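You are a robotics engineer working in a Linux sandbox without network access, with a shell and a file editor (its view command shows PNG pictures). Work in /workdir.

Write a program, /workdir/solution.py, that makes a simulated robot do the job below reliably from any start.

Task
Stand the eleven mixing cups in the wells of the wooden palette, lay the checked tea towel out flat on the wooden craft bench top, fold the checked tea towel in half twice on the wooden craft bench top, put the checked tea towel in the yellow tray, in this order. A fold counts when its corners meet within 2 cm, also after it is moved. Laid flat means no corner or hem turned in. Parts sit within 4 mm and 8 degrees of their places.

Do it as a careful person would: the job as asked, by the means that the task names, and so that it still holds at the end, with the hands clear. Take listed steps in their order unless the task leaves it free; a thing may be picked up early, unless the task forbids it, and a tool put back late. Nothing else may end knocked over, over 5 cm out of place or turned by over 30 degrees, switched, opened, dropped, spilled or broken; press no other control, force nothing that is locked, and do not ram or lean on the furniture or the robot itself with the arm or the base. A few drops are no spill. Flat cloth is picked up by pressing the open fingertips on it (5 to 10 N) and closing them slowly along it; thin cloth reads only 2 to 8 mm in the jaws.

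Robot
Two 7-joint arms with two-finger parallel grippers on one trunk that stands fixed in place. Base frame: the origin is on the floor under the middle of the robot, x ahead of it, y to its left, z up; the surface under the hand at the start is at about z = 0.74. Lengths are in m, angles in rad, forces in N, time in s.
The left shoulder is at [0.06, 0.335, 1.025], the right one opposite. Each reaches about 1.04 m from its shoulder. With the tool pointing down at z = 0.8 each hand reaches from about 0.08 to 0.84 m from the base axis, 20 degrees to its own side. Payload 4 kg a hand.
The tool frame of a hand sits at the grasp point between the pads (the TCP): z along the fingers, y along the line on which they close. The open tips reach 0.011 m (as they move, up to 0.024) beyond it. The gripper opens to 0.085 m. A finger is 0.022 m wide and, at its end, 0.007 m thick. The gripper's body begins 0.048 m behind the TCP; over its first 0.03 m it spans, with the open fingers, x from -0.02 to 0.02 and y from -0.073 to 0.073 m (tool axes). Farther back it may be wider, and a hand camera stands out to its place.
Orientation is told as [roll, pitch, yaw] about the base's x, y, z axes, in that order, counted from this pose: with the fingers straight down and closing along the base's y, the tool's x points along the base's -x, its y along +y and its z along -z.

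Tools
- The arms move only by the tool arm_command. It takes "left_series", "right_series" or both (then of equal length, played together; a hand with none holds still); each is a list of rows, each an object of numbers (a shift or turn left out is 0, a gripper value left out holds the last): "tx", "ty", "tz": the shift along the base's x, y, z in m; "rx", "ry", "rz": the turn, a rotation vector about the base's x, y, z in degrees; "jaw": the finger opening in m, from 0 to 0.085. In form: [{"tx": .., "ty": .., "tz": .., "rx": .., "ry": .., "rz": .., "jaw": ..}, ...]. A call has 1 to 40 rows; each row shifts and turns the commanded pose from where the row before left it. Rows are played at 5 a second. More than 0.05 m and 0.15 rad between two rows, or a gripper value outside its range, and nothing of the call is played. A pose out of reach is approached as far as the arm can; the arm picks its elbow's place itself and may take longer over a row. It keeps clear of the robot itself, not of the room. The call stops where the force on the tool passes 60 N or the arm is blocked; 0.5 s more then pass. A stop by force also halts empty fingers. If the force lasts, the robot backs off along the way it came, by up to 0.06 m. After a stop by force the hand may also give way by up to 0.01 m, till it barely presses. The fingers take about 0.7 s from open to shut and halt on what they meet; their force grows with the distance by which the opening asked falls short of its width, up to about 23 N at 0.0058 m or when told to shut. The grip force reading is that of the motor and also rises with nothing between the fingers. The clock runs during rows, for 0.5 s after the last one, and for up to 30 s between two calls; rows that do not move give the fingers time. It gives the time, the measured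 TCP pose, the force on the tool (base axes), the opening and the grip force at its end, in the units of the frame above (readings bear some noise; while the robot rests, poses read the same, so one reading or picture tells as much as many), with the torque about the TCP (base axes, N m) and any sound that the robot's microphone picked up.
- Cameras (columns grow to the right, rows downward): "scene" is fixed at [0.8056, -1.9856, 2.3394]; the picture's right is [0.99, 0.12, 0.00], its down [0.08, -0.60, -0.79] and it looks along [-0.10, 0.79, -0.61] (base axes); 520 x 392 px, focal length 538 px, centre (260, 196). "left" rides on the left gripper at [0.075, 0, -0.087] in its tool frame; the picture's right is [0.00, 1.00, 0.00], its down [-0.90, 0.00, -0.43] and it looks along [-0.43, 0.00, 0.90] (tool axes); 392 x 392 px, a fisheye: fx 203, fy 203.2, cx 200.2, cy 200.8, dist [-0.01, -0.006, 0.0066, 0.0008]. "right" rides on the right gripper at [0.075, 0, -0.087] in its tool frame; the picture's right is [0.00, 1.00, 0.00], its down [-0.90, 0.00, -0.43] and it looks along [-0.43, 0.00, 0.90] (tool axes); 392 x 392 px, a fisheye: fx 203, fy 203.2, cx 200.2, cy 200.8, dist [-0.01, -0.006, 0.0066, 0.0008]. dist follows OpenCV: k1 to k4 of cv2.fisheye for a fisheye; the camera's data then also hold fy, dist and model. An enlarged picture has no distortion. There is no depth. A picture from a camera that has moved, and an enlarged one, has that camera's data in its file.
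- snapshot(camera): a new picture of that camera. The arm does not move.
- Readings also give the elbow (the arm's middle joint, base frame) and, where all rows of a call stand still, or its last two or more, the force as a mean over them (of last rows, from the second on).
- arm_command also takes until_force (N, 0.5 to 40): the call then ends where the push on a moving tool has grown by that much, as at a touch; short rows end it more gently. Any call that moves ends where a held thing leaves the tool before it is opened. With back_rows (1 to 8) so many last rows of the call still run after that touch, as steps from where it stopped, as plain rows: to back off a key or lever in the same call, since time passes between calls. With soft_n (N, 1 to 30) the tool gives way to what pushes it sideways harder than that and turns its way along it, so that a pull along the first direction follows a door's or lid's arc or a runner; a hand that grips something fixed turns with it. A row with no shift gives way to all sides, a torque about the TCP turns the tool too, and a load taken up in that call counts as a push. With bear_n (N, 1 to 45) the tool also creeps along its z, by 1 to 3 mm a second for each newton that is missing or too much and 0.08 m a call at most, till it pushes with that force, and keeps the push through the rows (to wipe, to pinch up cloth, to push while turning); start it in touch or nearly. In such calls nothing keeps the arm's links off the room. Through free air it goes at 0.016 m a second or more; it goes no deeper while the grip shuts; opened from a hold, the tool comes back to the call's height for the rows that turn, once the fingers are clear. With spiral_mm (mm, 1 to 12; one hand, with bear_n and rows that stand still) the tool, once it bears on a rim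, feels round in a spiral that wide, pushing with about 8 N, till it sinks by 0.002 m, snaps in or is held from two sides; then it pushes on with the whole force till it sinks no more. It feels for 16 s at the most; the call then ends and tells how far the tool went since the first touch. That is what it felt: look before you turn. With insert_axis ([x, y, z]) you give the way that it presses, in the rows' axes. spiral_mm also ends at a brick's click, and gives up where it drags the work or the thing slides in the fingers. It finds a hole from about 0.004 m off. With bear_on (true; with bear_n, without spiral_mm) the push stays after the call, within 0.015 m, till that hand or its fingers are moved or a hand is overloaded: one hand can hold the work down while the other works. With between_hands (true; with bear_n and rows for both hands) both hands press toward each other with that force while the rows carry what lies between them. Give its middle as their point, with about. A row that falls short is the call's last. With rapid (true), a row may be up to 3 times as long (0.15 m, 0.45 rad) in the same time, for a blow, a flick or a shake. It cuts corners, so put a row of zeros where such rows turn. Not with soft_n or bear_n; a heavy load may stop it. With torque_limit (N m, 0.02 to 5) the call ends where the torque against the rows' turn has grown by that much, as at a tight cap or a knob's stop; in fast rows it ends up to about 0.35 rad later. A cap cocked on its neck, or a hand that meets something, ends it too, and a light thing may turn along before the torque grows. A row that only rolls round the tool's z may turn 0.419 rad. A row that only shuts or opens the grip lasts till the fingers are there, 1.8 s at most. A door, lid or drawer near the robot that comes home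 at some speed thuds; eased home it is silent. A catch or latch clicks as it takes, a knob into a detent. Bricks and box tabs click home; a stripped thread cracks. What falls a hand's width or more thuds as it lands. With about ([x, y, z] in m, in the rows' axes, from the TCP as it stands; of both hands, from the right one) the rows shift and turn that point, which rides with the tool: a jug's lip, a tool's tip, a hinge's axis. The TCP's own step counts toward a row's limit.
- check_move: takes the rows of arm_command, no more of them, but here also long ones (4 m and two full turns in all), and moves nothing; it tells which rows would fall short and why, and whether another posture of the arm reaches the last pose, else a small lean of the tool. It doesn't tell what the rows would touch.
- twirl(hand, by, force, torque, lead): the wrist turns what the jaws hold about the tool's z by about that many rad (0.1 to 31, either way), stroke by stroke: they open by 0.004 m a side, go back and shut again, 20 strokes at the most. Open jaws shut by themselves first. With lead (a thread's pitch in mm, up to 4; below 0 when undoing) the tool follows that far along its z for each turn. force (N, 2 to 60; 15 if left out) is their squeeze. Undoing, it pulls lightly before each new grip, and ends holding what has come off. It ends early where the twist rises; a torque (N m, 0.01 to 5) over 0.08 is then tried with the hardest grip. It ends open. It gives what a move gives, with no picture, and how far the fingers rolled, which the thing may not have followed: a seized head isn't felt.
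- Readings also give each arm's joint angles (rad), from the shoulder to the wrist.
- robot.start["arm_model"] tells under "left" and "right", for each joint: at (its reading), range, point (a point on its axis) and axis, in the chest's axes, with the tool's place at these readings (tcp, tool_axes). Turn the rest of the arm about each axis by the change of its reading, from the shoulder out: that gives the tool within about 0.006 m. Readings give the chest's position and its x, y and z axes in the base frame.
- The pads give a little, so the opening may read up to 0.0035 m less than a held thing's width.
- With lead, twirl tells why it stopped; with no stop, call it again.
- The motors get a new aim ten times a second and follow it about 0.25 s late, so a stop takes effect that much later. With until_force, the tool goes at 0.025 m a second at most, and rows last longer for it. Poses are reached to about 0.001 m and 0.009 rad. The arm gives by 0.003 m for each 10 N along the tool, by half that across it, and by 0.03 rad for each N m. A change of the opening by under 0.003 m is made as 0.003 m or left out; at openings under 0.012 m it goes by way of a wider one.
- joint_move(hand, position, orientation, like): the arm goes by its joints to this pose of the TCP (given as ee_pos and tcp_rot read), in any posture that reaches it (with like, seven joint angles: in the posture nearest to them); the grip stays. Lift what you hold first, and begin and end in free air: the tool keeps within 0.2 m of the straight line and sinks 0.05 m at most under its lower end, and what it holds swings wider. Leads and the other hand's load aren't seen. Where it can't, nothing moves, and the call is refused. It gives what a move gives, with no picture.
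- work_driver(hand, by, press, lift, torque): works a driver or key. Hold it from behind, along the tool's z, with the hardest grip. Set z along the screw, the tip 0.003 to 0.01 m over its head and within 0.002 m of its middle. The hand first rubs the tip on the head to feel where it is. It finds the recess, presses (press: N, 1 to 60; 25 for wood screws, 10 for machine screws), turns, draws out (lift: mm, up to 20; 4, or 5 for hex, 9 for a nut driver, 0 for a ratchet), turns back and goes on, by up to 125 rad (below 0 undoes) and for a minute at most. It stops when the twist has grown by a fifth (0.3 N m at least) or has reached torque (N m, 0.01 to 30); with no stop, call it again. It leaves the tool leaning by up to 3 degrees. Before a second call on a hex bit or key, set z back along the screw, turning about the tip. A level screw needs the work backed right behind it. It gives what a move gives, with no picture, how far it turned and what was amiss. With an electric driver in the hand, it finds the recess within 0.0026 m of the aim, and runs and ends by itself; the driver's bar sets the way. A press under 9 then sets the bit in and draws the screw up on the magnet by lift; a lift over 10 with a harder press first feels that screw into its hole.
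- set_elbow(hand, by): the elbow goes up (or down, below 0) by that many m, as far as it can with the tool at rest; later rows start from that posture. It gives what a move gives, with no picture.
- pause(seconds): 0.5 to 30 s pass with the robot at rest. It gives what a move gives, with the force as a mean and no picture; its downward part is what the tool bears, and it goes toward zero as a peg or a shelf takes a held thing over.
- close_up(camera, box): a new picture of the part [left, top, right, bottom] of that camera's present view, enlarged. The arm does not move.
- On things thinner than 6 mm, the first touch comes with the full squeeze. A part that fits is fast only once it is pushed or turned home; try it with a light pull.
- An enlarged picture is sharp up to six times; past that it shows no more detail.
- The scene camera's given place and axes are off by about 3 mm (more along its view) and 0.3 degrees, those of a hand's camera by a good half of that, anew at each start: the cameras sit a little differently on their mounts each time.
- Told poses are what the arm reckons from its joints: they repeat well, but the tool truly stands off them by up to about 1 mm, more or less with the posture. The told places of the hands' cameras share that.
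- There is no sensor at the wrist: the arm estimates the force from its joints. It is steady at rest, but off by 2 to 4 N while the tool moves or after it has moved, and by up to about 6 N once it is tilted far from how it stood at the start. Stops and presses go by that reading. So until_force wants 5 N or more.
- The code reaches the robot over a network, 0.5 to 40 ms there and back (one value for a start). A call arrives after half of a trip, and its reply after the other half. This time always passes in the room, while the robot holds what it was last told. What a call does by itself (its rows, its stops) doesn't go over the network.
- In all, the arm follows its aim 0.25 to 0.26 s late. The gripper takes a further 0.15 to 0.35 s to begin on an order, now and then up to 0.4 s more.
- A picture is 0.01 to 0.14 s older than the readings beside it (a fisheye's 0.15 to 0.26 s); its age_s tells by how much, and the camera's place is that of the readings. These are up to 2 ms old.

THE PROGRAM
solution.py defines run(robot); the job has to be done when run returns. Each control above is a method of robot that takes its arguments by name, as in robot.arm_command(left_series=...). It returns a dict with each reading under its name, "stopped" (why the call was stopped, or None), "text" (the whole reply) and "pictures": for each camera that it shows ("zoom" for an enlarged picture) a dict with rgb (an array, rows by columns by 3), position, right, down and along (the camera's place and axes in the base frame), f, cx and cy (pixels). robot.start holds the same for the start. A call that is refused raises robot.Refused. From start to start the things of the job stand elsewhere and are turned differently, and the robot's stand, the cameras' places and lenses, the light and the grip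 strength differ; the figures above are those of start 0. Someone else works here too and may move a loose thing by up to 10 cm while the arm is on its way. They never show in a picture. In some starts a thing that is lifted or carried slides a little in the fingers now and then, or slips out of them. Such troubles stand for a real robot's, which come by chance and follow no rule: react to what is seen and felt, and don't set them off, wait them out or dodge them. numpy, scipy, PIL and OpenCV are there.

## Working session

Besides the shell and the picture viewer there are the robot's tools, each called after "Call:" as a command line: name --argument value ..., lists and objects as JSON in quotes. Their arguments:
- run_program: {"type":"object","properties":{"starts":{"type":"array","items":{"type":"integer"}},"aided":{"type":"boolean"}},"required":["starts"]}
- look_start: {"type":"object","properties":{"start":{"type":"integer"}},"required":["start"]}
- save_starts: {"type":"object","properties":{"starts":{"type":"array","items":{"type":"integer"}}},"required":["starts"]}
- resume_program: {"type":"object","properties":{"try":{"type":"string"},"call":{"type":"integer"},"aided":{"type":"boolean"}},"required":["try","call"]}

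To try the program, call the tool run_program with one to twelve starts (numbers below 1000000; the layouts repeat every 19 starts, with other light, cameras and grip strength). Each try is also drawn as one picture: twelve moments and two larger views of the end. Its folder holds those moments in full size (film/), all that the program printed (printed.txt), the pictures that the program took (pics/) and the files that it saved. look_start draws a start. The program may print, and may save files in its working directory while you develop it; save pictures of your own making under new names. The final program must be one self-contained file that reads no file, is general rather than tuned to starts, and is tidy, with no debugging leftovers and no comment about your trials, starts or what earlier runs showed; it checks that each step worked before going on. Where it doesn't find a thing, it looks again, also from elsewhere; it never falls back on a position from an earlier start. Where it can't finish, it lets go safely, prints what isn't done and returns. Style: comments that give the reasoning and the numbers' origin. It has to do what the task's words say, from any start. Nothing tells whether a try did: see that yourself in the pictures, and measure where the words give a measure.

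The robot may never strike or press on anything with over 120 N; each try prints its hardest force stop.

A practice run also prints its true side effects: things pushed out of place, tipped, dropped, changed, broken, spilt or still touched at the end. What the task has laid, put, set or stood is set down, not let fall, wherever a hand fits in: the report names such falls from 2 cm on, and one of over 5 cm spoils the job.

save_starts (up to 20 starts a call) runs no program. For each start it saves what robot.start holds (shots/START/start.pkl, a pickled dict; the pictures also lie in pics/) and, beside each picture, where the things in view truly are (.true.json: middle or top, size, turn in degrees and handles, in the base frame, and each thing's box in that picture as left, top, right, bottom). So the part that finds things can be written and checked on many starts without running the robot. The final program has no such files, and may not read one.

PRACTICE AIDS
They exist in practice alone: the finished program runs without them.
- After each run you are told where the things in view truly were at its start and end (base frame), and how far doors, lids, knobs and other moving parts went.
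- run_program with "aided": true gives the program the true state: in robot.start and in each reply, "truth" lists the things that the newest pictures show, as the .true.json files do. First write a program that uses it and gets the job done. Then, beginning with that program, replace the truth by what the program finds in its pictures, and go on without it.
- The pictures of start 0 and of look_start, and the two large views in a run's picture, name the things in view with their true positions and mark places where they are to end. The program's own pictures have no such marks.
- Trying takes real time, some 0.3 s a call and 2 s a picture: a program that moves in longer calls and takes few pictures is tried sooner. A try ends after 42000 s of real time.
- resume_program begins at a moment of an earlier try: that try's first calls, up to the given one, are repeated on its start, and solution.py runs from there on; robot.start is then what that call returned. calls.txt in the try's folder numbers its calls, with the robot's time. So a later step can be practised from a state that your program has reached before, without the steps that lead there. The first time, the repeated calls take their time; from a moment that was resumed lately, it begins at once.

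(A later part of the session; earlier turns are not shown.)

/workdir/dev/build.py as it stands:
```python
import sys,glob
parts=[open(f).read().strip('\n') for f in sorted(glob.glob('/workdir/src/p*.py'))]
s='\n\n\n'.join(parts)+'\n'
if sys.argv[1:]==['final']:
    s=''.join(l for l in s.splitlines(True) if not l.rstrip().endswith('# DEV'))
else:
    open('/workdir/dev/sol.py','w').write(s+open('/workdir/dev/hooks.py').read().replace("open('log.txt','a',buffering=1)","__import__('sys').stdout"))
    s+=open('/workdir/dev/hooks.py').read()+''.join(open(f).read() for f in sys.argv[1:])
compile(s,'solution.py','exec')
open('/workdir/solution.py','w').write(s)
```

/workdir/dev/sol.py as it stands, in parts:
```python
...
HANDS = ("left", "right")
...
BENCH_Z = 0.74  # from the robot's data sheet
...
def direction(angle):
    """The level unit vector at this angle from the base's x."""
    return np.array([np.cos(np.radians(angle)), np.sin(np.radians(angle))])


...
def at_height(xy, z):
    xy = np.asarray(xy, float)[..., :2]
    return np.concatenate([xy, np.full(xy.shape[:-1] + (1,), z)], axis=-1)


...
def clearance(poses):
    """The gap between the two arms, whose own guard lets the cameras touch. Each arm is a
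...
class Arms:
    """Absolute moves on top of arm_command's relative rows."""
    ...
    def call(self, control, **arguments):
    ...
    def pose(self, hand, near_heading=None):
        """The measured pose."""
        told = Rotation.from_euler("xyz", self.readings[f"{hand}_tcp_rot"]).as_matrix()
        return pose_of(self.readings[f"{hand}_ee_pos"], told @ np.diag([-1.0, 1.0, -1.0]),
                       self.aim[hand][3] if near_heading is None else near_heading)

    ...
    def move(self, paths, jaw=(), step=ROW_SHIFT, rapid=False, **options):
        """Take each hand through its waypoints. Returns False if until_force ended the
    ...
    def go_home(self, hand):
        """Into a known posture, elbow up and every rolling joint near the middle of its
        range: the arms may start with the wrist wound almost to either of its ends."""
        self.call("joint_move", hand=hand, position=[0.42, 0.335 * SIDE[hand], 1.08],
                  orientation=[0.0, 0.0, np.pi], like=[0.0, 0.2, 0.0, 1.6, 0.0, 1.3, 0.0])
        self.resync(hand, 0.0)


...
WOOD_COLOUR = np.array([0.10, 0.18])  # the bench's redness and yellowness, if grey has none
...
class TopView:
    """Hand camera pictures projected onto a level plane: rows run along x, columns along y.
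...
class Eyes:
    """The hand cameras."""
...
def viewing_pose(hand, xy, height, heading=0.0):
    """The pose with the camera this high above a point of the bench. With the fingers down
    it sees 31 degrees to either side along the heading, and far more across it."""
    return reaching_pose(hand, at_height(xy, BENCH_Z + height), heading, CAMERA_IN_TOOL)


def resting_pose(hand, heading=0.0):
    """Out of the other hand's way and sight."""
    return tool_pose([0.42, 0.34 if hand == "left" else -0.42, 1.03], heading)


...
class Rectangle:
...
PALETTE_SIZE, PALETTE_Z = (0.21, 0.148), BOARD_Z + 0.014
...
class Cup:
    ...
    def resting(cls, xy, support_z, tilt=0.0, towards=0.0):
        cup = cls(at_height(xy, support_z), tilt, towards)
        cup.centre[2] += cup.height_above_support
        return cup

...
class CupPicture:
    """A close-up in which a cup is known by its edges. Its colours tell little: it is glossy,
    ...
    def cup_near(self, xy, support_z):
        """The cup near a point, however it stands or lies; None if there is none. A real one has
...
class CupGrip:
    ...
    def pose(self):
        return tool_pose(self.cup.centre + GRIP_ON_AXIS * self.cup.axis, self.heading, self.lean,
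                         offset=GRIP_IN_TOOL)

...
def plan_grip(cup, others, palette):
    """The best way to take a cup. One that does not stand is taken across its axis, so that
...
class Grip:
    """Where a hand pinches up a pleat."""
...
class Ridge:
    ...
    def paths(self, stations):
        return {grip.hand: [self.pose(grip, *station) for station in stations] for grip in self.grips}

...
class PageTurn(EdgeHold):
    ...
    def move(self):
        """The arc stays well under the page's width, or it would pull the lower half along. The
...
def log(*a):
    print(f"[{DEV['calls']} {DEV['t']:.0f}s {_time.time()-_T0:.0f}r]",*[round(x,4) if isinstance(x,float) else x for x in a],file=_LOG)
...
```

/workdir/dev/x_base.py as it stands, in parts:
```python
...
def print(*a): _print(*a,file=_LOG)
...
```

```bash
cd /workdir; tail -62 runs/085_start771/calls.txt | awk '{printf "%s:%s ", $1,$4}'; echo; cat > /tmp/c.py <<'E'
import sys,glob,json,os; sys.path.insert(0,'/workdir/dev')
import sol as so; from sol import *
so.log=lambda *a:None
d='/workdir/runs/085_start771'
calls=[l.split() for l in open(d+'/calls.txt')]; names=[c[3] for c in calls]
F=sorted([f for f in glob.glob(d+'/pics/*.json') if not os.path.basename(f).startswith('000')],key=lambda f:int(os.path.basename(f).split('_')[0]))
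shots=[i for i,n in enumerate(names) if n in('snapshot','close_up')]
def load(f):
    j=json.load(open(f)); p=dict(j); p['rgb']=cv2.imread(f[:-5]+'.png')[...,::-1]
    for k in('position','right','down','along'): p[k]=np.array(p[k])
    return p
P=dict(zip(shots,F)); print(len(F),len(shots))
p=load(P[shots[0]]); p['cast']=np.zeros(2); x,y=p['position'][:2]-[0.075,0]
v=TopView([p],(x-0.05,y-0.4),(x+0.4,y+0.4),BENCH_Z,0.004); w=v.seen&(v.redness>0)&(v.yellowness>0.1)&(v.yellowness<0.45)
cast=np.median([v.redness[w],v.yellowness[w]],axis=1)-WOOD_COLOUR
T=[]
for i in shots[-24:]:
    p=dict(load(P[i]),cast=cast); s=f'{i+1} {names[i]} eye {p["position"].round(2)}'
    if names[i]=='close_up':
        h,w_=p['rgb'].shape[:2]; ray=p['along']+p['right']*(w_/2-p['cx'])/p['f']+p['down']*(h/2-p['cy'])/p['f']
        xy=(p['position']+ray*(0.765-p['position'][2])/ray[2])[:2]; s+=f' at {xy.round(3)}'
        if i>=shots[-6]:
            c=CupPicture(p,at_height(xy,0.755)).cup_near(xy,0.74); s+=str(c)
    print(s); T.append(cv2.resize(p['rgb'][...,::-1],(200,200)))
cv2.imwrite('/workdir/view/c771.jpg',np.vstack([np.hstack(T[i:i+8]) for i in(0,8,16)]))
pal=Rectangle(np.array([0.5,-0.45]),90,PALETTE_SIZE)
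for tw in(-91,89,0,180):
    try: print(plan_grip(Cup.resting(np.array([0.304,-0.443]),0.74,88,tw),[],pal))
    except Trouble as e: print(tw,e)
E
python3 /tmp/c.py
```

```text
658:close_up 659:close_up 660:close_up 661:close_up 662:close_up 663:arm_command 664:pause 665:snapshot 666:close_up 667:arm_command 668:pause 669:snapshot 670:arm_command 671:pause 672:snapshot 673:arm_command 674:pause 675:snapshot 676:close_up 677:close_up 678:close_up 679:close_up 680:close_up 681:close_up 682:set_elbow 683:arm_command 684:pause 685:snapshot 686:arm_command 687:pause 688:close_up 689:close_up 690:close_up 691:close_up 692:close_up 693:close_up 694:close_up 695:close_up 696:close_up 697:close_up 698:close_up 699:arm_command 700:pause 701:snapshot 702:close_up 703:arm_command 704:pause 705:snapshot 706:arm_command 707:pause 708:snapshot 709:arm_command 710:pause 711:snapshot 712:close_up 713:close_up 714:close_up 715:close_up 716:close_up 717:close_up 718:arm_command 719:arm_command 
376 376
681 close_up eye [ 0.41 -0.66  1.12] at [ 0.705 -0.704]
685 snapshot eye [ 0.51 -0.48  1.17]
688 close_up eye [ 0.45 -0.48  0.99] at [ 0.555 -0.401]
689 close_up eye [ 0.45 -0.48  0.99] at [ 0.556 -0.457]
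690 close_up eye [ 0.45 -0.48  0.99] at [ 0.558 -0.512]
691 close_up eye [ 0.45 -0.48  0.99] at [ 0.56  -0.567]
692 close_up eye [ 0.45 -0.48  0.99] at [ 0.604 -0.431]
693 close_up eye [ 0.45 -0.48  0.99] at [ 0.605 -0.486]
694 close_up eye [ 0.45 -0.48  0.99] at [ 0.608 -0.542]
695 close_up eye [ 0.45 -0.48  0.99] at [ 0.652 -0.402]
696 close_up eye [ 0.45 -0.48  0.99] at [ 0.653 -0.459]
697 close_up eye [ 0.45 -0.48  0.99] at [ 0.655 -0.514]
698 close_up eye [ 0.45 -0.48  0.99] at [ 0.654 -0.6  ]
701 snapshot eye [ 0.46 -0.48  1.12]
702 close_up eye [ 0.46 -0.48  1.12] at [ 0.308 -0.446]
705 snapshot eye [ 0.51 -0.3   1.12]
708 snapshot eye [ 0.33 -0.38  1.12]
711 snapshot eye [ 0.41 -0.66  1.12]
712 close_up eye [ 0.41 -0.66  1.12] at [ 0.73  -0.754]Cup(centre=array([ 0.7193, -0.7539,  0.7572]), tilt=96.43635363502572, towards=-143.8263888197485)
713 close_up eye [ 0.41 -0.66  1.12] at [ 0.729 -0.698]None
714 close_up eye [ 0.41 -0.66  1.12] at [ 0.73  -0.727]None
715 close_up eye [ 0.41 -0.66  1.12] at [ 0.731 -0.78 ]Cup(centre=array([ 0.723 , -0.7554,  0.7532]), tilt=96.88785405196062, towards=-144.4910063586102)
716 close_up eye [ 0.41 -0.66  1.12] at [ 0.704 -0.702]None
717 close_up eye [ 0.41 -0.66  1.12] at [ 0.729 -0.672]None
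CupGrip(cup=Cup(centre=array([ 0.304 , -0.443 ,  0.7559]), tilt=88, towards=-91), heading=-91.0, lean=-20, righted=80)
CupGrip(cup=Cup(centre=array([ 0.304 , -0.443 ,  0.7559]), tilt=88, towards=89), heading=89.0, lean=0, righted=0)
CupGrip(cup=Cup(centre=array([ 0.304 , -0.443 ,  0.7559]), tilt=88, towards=0), heading=0.0, lean=-20, righted=80)
CupGrip(cup=Cup(centre=array([ 0.304 , -0.443 ,  0.7559]), tilt=88, towards=180), heading=0.0, lean=0, righted=0)
```

View /workdir/view/c771.jpg

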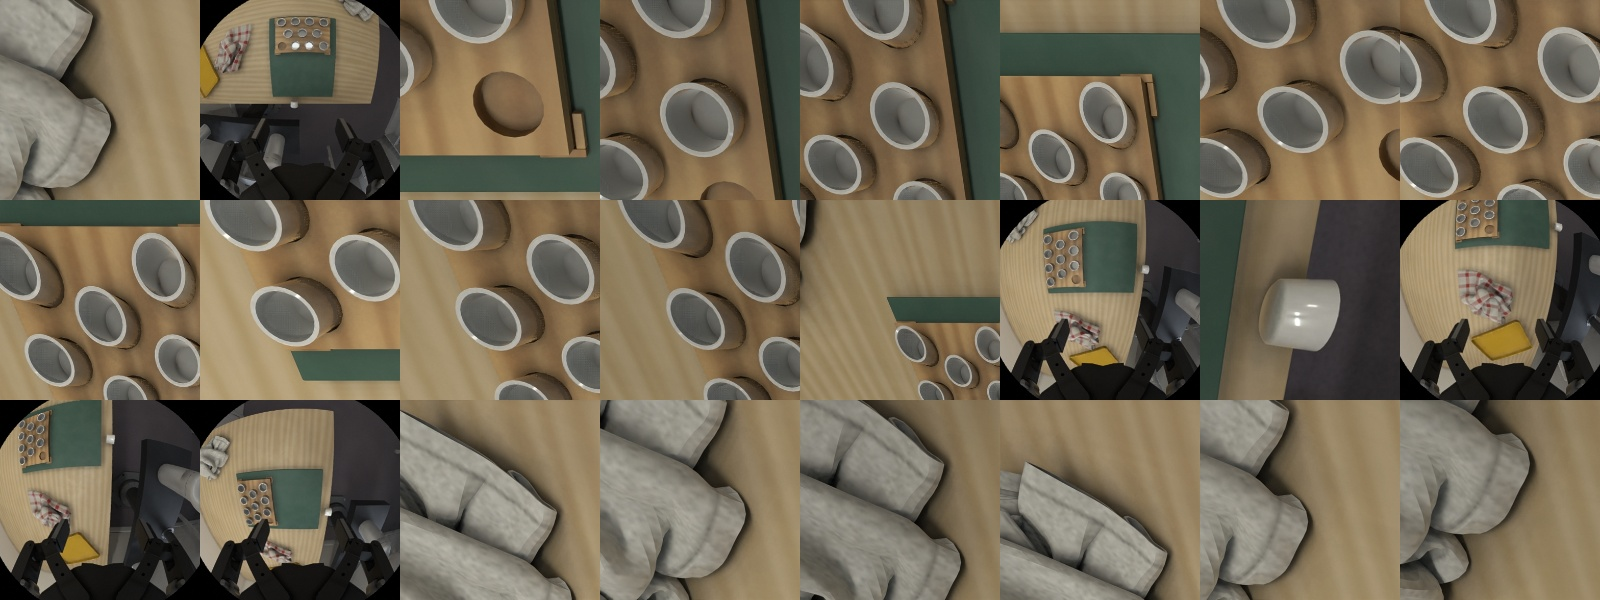

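```bash
cd /workdir; cat >> /tmp/c.py <<'E'
so.log=print
for i in (665,701):
    p=dict(load(P[i]),cast=cast); xy=np.array([0.308,-0.446])
    print(CupPicture(p,at_height(xy,0.753)).cup_near(xy,0.74))
E
sed -i 's/if i>=shots\[-6\]:/if 0:/' /tmp/c.py; python3 /tmp/c.py | tail -4; sed -n '/^def near_edge/,/^def /p;/^def viewing_pose/,/^def /p;/^def resting_pose/,/^class /p' src/p[23]*; grep -n "def viewing_pose" -A14 src/*
```

```text
    fit [ 0.308 -0.446] Cup(centre=array([ 0.3043, -0.4389,  0.7549]), tilt=89.28975048534258, towards=175.2837494073526) 0.86
Cup(centre=array([ 0.3043, -0.4389,  0.7549]), tilt=89.28975048534258, towards=175.2837494073526)
    fit [ 0.308 -0.446] Cup(centre=array([ 0.3043, -0.4389,  0.7552]), tilt=89.39749100626554, towards=175.2011660259989) 0.86
Cup(centre=array([ 0.3043, -0.4389,  0.7552]), tilt=89.39749100626554, towards=175.2011660259989)
def viewing_pose(hand, xy, height, heading=0.0):
    """The pose with the camera this high above a point of the bench. With the fingers down
    it sees 31 degrees to either side along the heading, and far more across it."""
    return reaching_pose(hand, at_height(xy, BENCH_Z + height), heading, CAMERA_IN_TOOL)


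def resting_pose(hand, heading=0.0):
def resting_pose(hand, heading=0.0):
    """Out of the other hand's way and sight."""
    return tool_pose([0.42, 0.34 if hand == "left" else -0.42, 1.03], heading)
# ----------------------------------------------------------------------------------------
# The bench, the green board and the tray. Their sizes are measured, their places are not
# known beforehand.
# ----------------------------------------------------------------------------------------

BOARD_SIZE, BOARD_Z = (0.35, 0.27), BENCH_Z + 0.011
TRAY_SIZE, TRAY_FLOOR_Z, TRAY_RIM_Z = (0.27, 0.22), BENCH_Z + 0.004, BENCH_Z + 0.024
TRAY_YELLOWNESS = 0.55  # the tray's is above 0.65, the woods' below 0.45 even in the shade


@dataclass
class Rectangle:
def near_edge(view):
    """The least x of the bench top in a view; the floor before it is grey."""
    wood = view.seen & (view.yellowness > WOOD_COLOUR[1] / 2) & (view.redness > 0.03)
    xy = view.at_level(view.xy[opened(wood, 0.006 / view.cell)], BENCH_Z)
    return np.percentile(xy[:, 0], 0.5)


def follow_tray(eyes, tray):
src/p2_views.py:150:def viewing_pose(hand, xy, height, heading=0.0):
src/p2_views.py-151-    """The pose with the camera this high above a point of the bench. With the fingers down
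src/p2_views.py-152-    it sees 31 degrees to either side along the heading, and far more across it."""
src/p2_views.py-153-    return reaching_pose(hand, at_height(xy, BENCH_Z + height), heading, CAMERA_IN_TOOL)
src/p2_views.py-154-
src/p2_views.py-155-
src/p2_views.py-156-def resting_pose(hand, heading=0.0):
src/p2_views.py-157-    """Out of the other hand's way and sight."""
src/p2_views.py-158-    return tool_pose([0.42, 0.34 if hand == "left" else -0.42, 1.03], heading)
```

```bash
cd /workdir; cat >> /tmp/c.py <<'E'
print('----'); T=[]
for i in shots:
    if not 100<i<330: continue
    p=dict(load(P[i]),cast=cast)
    if names[i]=='close_up' and p['position'][2]<0.97:
        h,w_=p['rgb'].shape[:2]; ray=p['along']+p['right']*(w_/2-p['cx'])/p['f']+p['down']*(h/2-p['cy'])/p['f']
        xy=(p['position']+ray*(0.765-p['position'][2])/ray[2])[:2]; print(i+1,p['position'].round(2),xy.round(3)); 
        im=cv2.resize(p['rgb'][...,::-1],(160,160)); cv2.putText(im,str(i+1),(2,155),0,0.5,(0,0,255),2); T.append(im)
while len(T)%10: T.append(T[0]*0)
cv2.imwrite('/workdir/view/c771.jpg',np.vstack([np.hstack(T[i:i+10]) for i in range(0,len(T),10)]))
E
python3 /tmp/c.py | sed -n '/----/,$p'; sed -n '118,152p' runs/085_start771/calls.txt | awk '{printf "%s:%s:%s ", $1,$2,$4}'
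```

```text
----
103 [ 0.46 -0.48  0.92] [ 0.423 -0.544]
106 [ 0.5  -0.54  0.93] [ 0.426 -0.546]
158 [ 0.64 -0.54  0.9 ] [ 0.526 -0.525]
170 [ 0.58 -0.55  0.93] [ 0.505 -0.55 ]
180 [ 0.67 -0.53  0.93] [ 0.6   -0.532]
184 [ 0.45 -0.57  0.89] [ 0.449 -0.46 ]
196 [ 0.52 -0.46  0.93] [ 0.451 -0.456]
206 [ 0.68 -0.48  0.93] [ 0.6  -0.48]
209 [ 0.5  -0.36  0.93] [ 0.424 -0.362]
219 [ 0.68 -0.43  0.93] [ 0.6   -0.428]
222 [ 0.45 -0.5   0.93] [ 0.375 -0.5  ]
232 [ 0.63 -0.56  0.93] [ 0.552 -0.557]
235 [ 0.45 -0.58  0.93] [ 0.371 -0.578]
245 [ 0.63 -0.5   0.93] [ 0.552 -0.506]
248 [ 0.44 -0.38  0.93] [ 0.371 -0.38 ]
258 [ 0.63 -0.45  0.93] [ 0.552 -0.454]
118:142.6:arm_command 119:143.8:pause 120:143.8:close_up 121:144.8:close_up 122:145.8:close_up 123:146.6:close_up 124:147.5:close_up 125:148.5:close_up 126:149.2:close_up 127:150.0:close_up 128:150.1:close_up 129:150.2:close_up 130:150.3:close_up 131:151.4:arm_command 132:152.6:pause 133:152.7:snapshot 134:152.9:close_up 135:153.8:close_up 136:153.9:close_up 137:154.1:close_up 138:154.2:close_up 139:154.4:close_up 140:155.3:close_up 141:157.2:arm_command 142:158.4:pause 143:158.5:snapshot 144:160.4:arm_command 145:161.7:pause 146:161.7:snapshot 147:161.9:close_up 148:164.7:arm_command 149:166.0:pause 150:166.0:snapshot 151:166.2:close_up 152:167.0:close_up 
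```

View /workdir/view/c771.jpg

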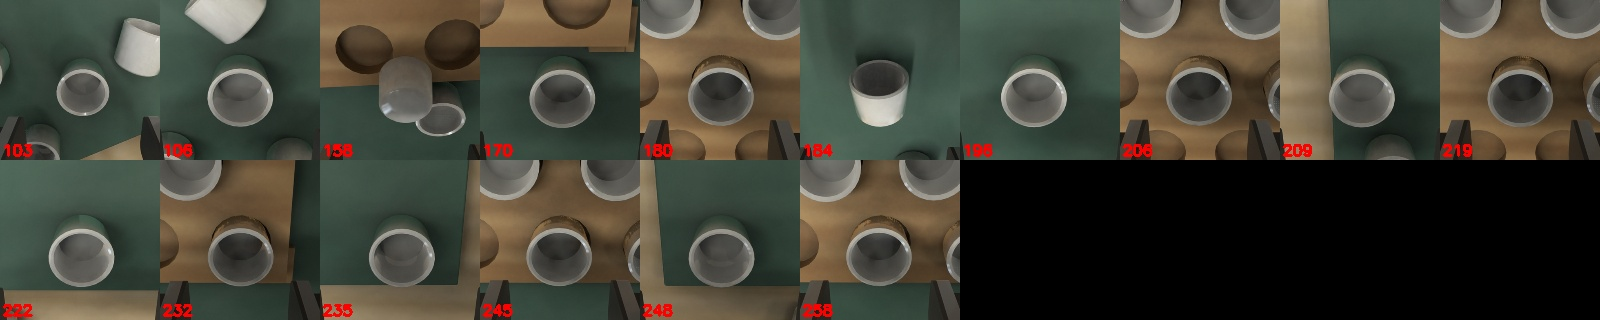

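```bash
cd /workdir; cat > dev/e30.py <<'E'
def run(robot):
    eyes=Eyes(Arms(robot)); arms=eyes.arms
    for hand in reversed(HANDS): arms.go_home(hand)
    arms.move({'right':viewing_pose('right',(0.53,-0.02),0.43,90),'left':resting_pose('left',90)},rapid=True)
    def ask(tag,grips):
        try: paths={g.hand:[g.pose(0.09),g.pose(0.0)] for g in grips}
        except Trouble as e: return log(tag,e)
        rows,_=arms.rows(paths,0.3,45.0)
        r=arms.call('check_move',**{f'{h}_series':rows[h] for h in paths})
        log(tag,'clear',round(clearance({h:p[-1] for h,p in paths.items()}),3),len(rows['left']),'BAD' if any('would fall short' in k for k in r) else 'ok',r['text'][:330].replace('\n',' | '))
    def grip(hand,x,y,heading,lean): return Grip(hand,np.array([x,y]),direction(heading),np.zeros(2),0.04,heading=heading,lean=lean)
    for y in(-0.19,-0.12):
        ask(f'flip y{y}',[grip('left',0.42,y,0,0),grip('right',0.64,y,0,0)])
        ask(f'flip y{y} leanR',[grip('left',0.42,y,0,0),grip('right',0.64,y,0,-15)])
        ask(f'flip y{y} leanL',[grip('left',0.42,y,0,20),grip('right',0.64,y,0,0)])
        ask(f'flip y{y} leanL R',[grip('left',0.42,y,0,20),grip('right',0.64,y,0,-15)])
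        ask(f'flip y{y} camL back',[grip('left',0.42,y,-180,0),grip('right',0.64,y,0,0)])
        ask(f'same y{y}',[grip('left',0.64,y,0,10),grip('right',0.42,y,0,20)])
        ask(f'same y{y} b',[grip('left',0.64,y,0,10),grip('right',0.42,y,0,0)])
        ask(f'same y{y} c',[grip('left',0.64,y,0,10),grip('right',0.42,y,0,30)])
    ask('mirror',[grip('left',0.64,0.14,0,0),grip('right',0.42,0.14,0,0)])
    ask('mirror same',[grip('left',0.42,0.14,0,20),grip('right',0.64,0.14,0,0)])
    ask('alone L',[grip('left',0.42,-0.19,0,0),grip('right',0.62,-0.45,0,0)])
    arms.move({h:resting_pose(h,0) for h in HANDS},rapid=True)
    ask('from rest',[grip('left',0.42,-0.19,0,0),grip('right',0.64,-0.19,0,0)])
    ask('from rest same',[grip('left',0.64,-0.19,0,10),grip('right',0.42,-0.19,0,20)])
E
python3 dev/build.py dev/e30.py
```

```text
(no output)
```

Call:
run_program --starts '[767]' --aided true

```text
start 767: the program ran to its end; ended at 22 s after 25 calls; force stops 0; side effects: none; picture: runs/086_start767/film.png
truly, at the start (base frame, m): mixing cup middle [0.345, -0.265, 0.756], turned -15.0 degrees; mixing cup middle [0.306, -0.384, 0.756], turned -84.0 degrees; mixing cup middle [0.302, -0.48, 0.756], turned 67.0 degrees; mixing cup middle [0.345, -0.532, 0.764], turned -67.0 degrees; mixing cup middle [0.447, -0.341, 0.764], turned -95.0 degrees; mixing cup middle [0.402, -0.417, 0.764], turned 132.0 degrees; mixing cup middle [0.424, -0.496, 0.764], turned -90.0 degrees; mixing cup middle [0.473, -0.281, 0.758], turned -147.0 degrees; mixing cup middle [0.48, -0.397, 0.764], turned -90.0 degrees; mixing cup middle [0.48, -0.463, 0.764], turned -90.0 degrees; mixing cup middle [0.48, -0.529, 0.764], turned -90.0 degrees; checked tea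 towel middle [0.537, -0.111, 0.758], its own corners [[0.526, -0.122, 0.741], [0.477, -0.033, 0.741], [0.52, -0.011, 0.749], [0.627, -0.194, 0.741]], 30% lying open; wooden craft bench top top [0.695, -0.105, 0.74], turned -90.0 degrees; towel tray top [0.548, 0.223, 0.744], turned -116.0 degrees; yellow tray middle [0.548, 0.223, 0.752], turned -116.0 degrees; cup board middle [0.51, -0.43, 0.748], turned -90.0 degrees
truly, at the end (base frame, m): mixing cup middle [0.345, -0.265, 0.756], turned -15.0 degrees; mixing cup middle [0.306, -0.384, 0.756], turned -84.0 degrees; mixing cup middle [0.302, -0.48, 0.756], turned 67.0 degrees; mixing cup middle [0.345, -0.532, 0.764], turned -67.0 degrees; mixing cup middle [0.447, -0.341, 0.764], turned -95.0 degrees; mixing cup middle [0.402, -0.417, 0.764], turned 132.0 degrees; mixing cup middle [0.424, -0.496, 0.764], turned -90.0 degrees; mixing cup middle [0.473, -0.281, 0.758], turned -147.0 degrees; mixing cup middle [0.48, -0.397, 0.764], turned -90.0 degrees; mixing cup middle [0.48, -0.463, 0.764], turned -90.0 degrees; mixing cup middle [0.48, -0.529, 0.764], turned -90.0 degrees; checked tea towel middle [0.537, -0.111, 0.758], its own corners [[0.526, -0.122, 0.741], [0.477, -0.033, 0.741], [0.52, -0.011, 0.749], [0.627, -0.194, 0.741]], 30% lying open; wooden craft bench top top [0.695, -0.105, 0.74], turned -90.0 degrees; towel tray top [0.548, 0.223, 0.744], turned -116.0 degrees; cup board middle [0.51, -0.43, 0.748], turned -90.0 degrees; wooden palette middle [0.6, -0.43, 0.758], turned -90.0 degrees
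```

```bash
cd /workdir; grep -v '!!' $(ls -d runs/*_start767 | tail -1)/log.txt | cut -c1-420; cp dev/final_085.py solution.py
```

```text
[4 18s 14r] flip y-0.19 clear 0.05 4 ok every row is in reach
[5 18s 15r] flip y-0.19 leanR clear 0.029 4 BAD left hand would fall short: row 3 (row 3: the arm would meet the other arm; short by 0.032 m and 0.087 rad; another posture of the arm reaches the last pose)
[6 18s 15r] flip y-0.19 leanL clear 0.061 4 ok every row is in reach
[7 18s 15r] flip y-0.19 leanL R clear 0.025 4 ok every row is in reach
[8 18s 15r] flip y-0.19 camL back clear 0.05 8 ok every row is in reach
[9 18s 15r] same y-0.19 clear 0.083 4 ok every row is in reach
[10 18s 15r] same y-0.19 b clear 0.008 4 ok every row is in reach
[11 18s 16r] same y-0.19 c clear 0.083 4 ok every row is in reach
[12 18s 16r] flip y-0.12 clear 0.048 4 ok every row is in reach
[13 18s 16r] flip y-0.12 leanR clear 0.032 4 BAD left hand would fall short: row 3 (row 3: the arm would meet the other arm; short by 0.017 m and 0.052 rad; another posture of the arm reaches the last pose)
[14 18s 16r] flip y-0.12 leanL clear 0.087 4 ok every row is in reach
[15 18s 16r] flip y-0.12 leanL R clear 0.055 4 ok every row is in reach
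[16 18s 16r] flip y-0.12 camL back clear 0.048 8 ok every row is in reach
[17 18s 17r] same y-0.12 clear 0.098 4 ok every row is in reach
[18 18s 17r] same y-0.12 b clear 0.023 4 ok every row is in reach
[19 18s 17r] same y-0.12 c clear 0.121 4 ok every row is in reach
[20 18s 17r] mirror clear 0.048 4 ok every row is in reach
[21 18s 17r] mirror same clear 0.098 4 ok every row is in reach
[22 18s 17r] alone L clear 0.177 4 ok every row is in reach
[24 22s 19r] from rest clear 0.05 3 ok every row is in reach
[25 22s 20r] from rest same clear 0.083 3 ok every row is in reach
```

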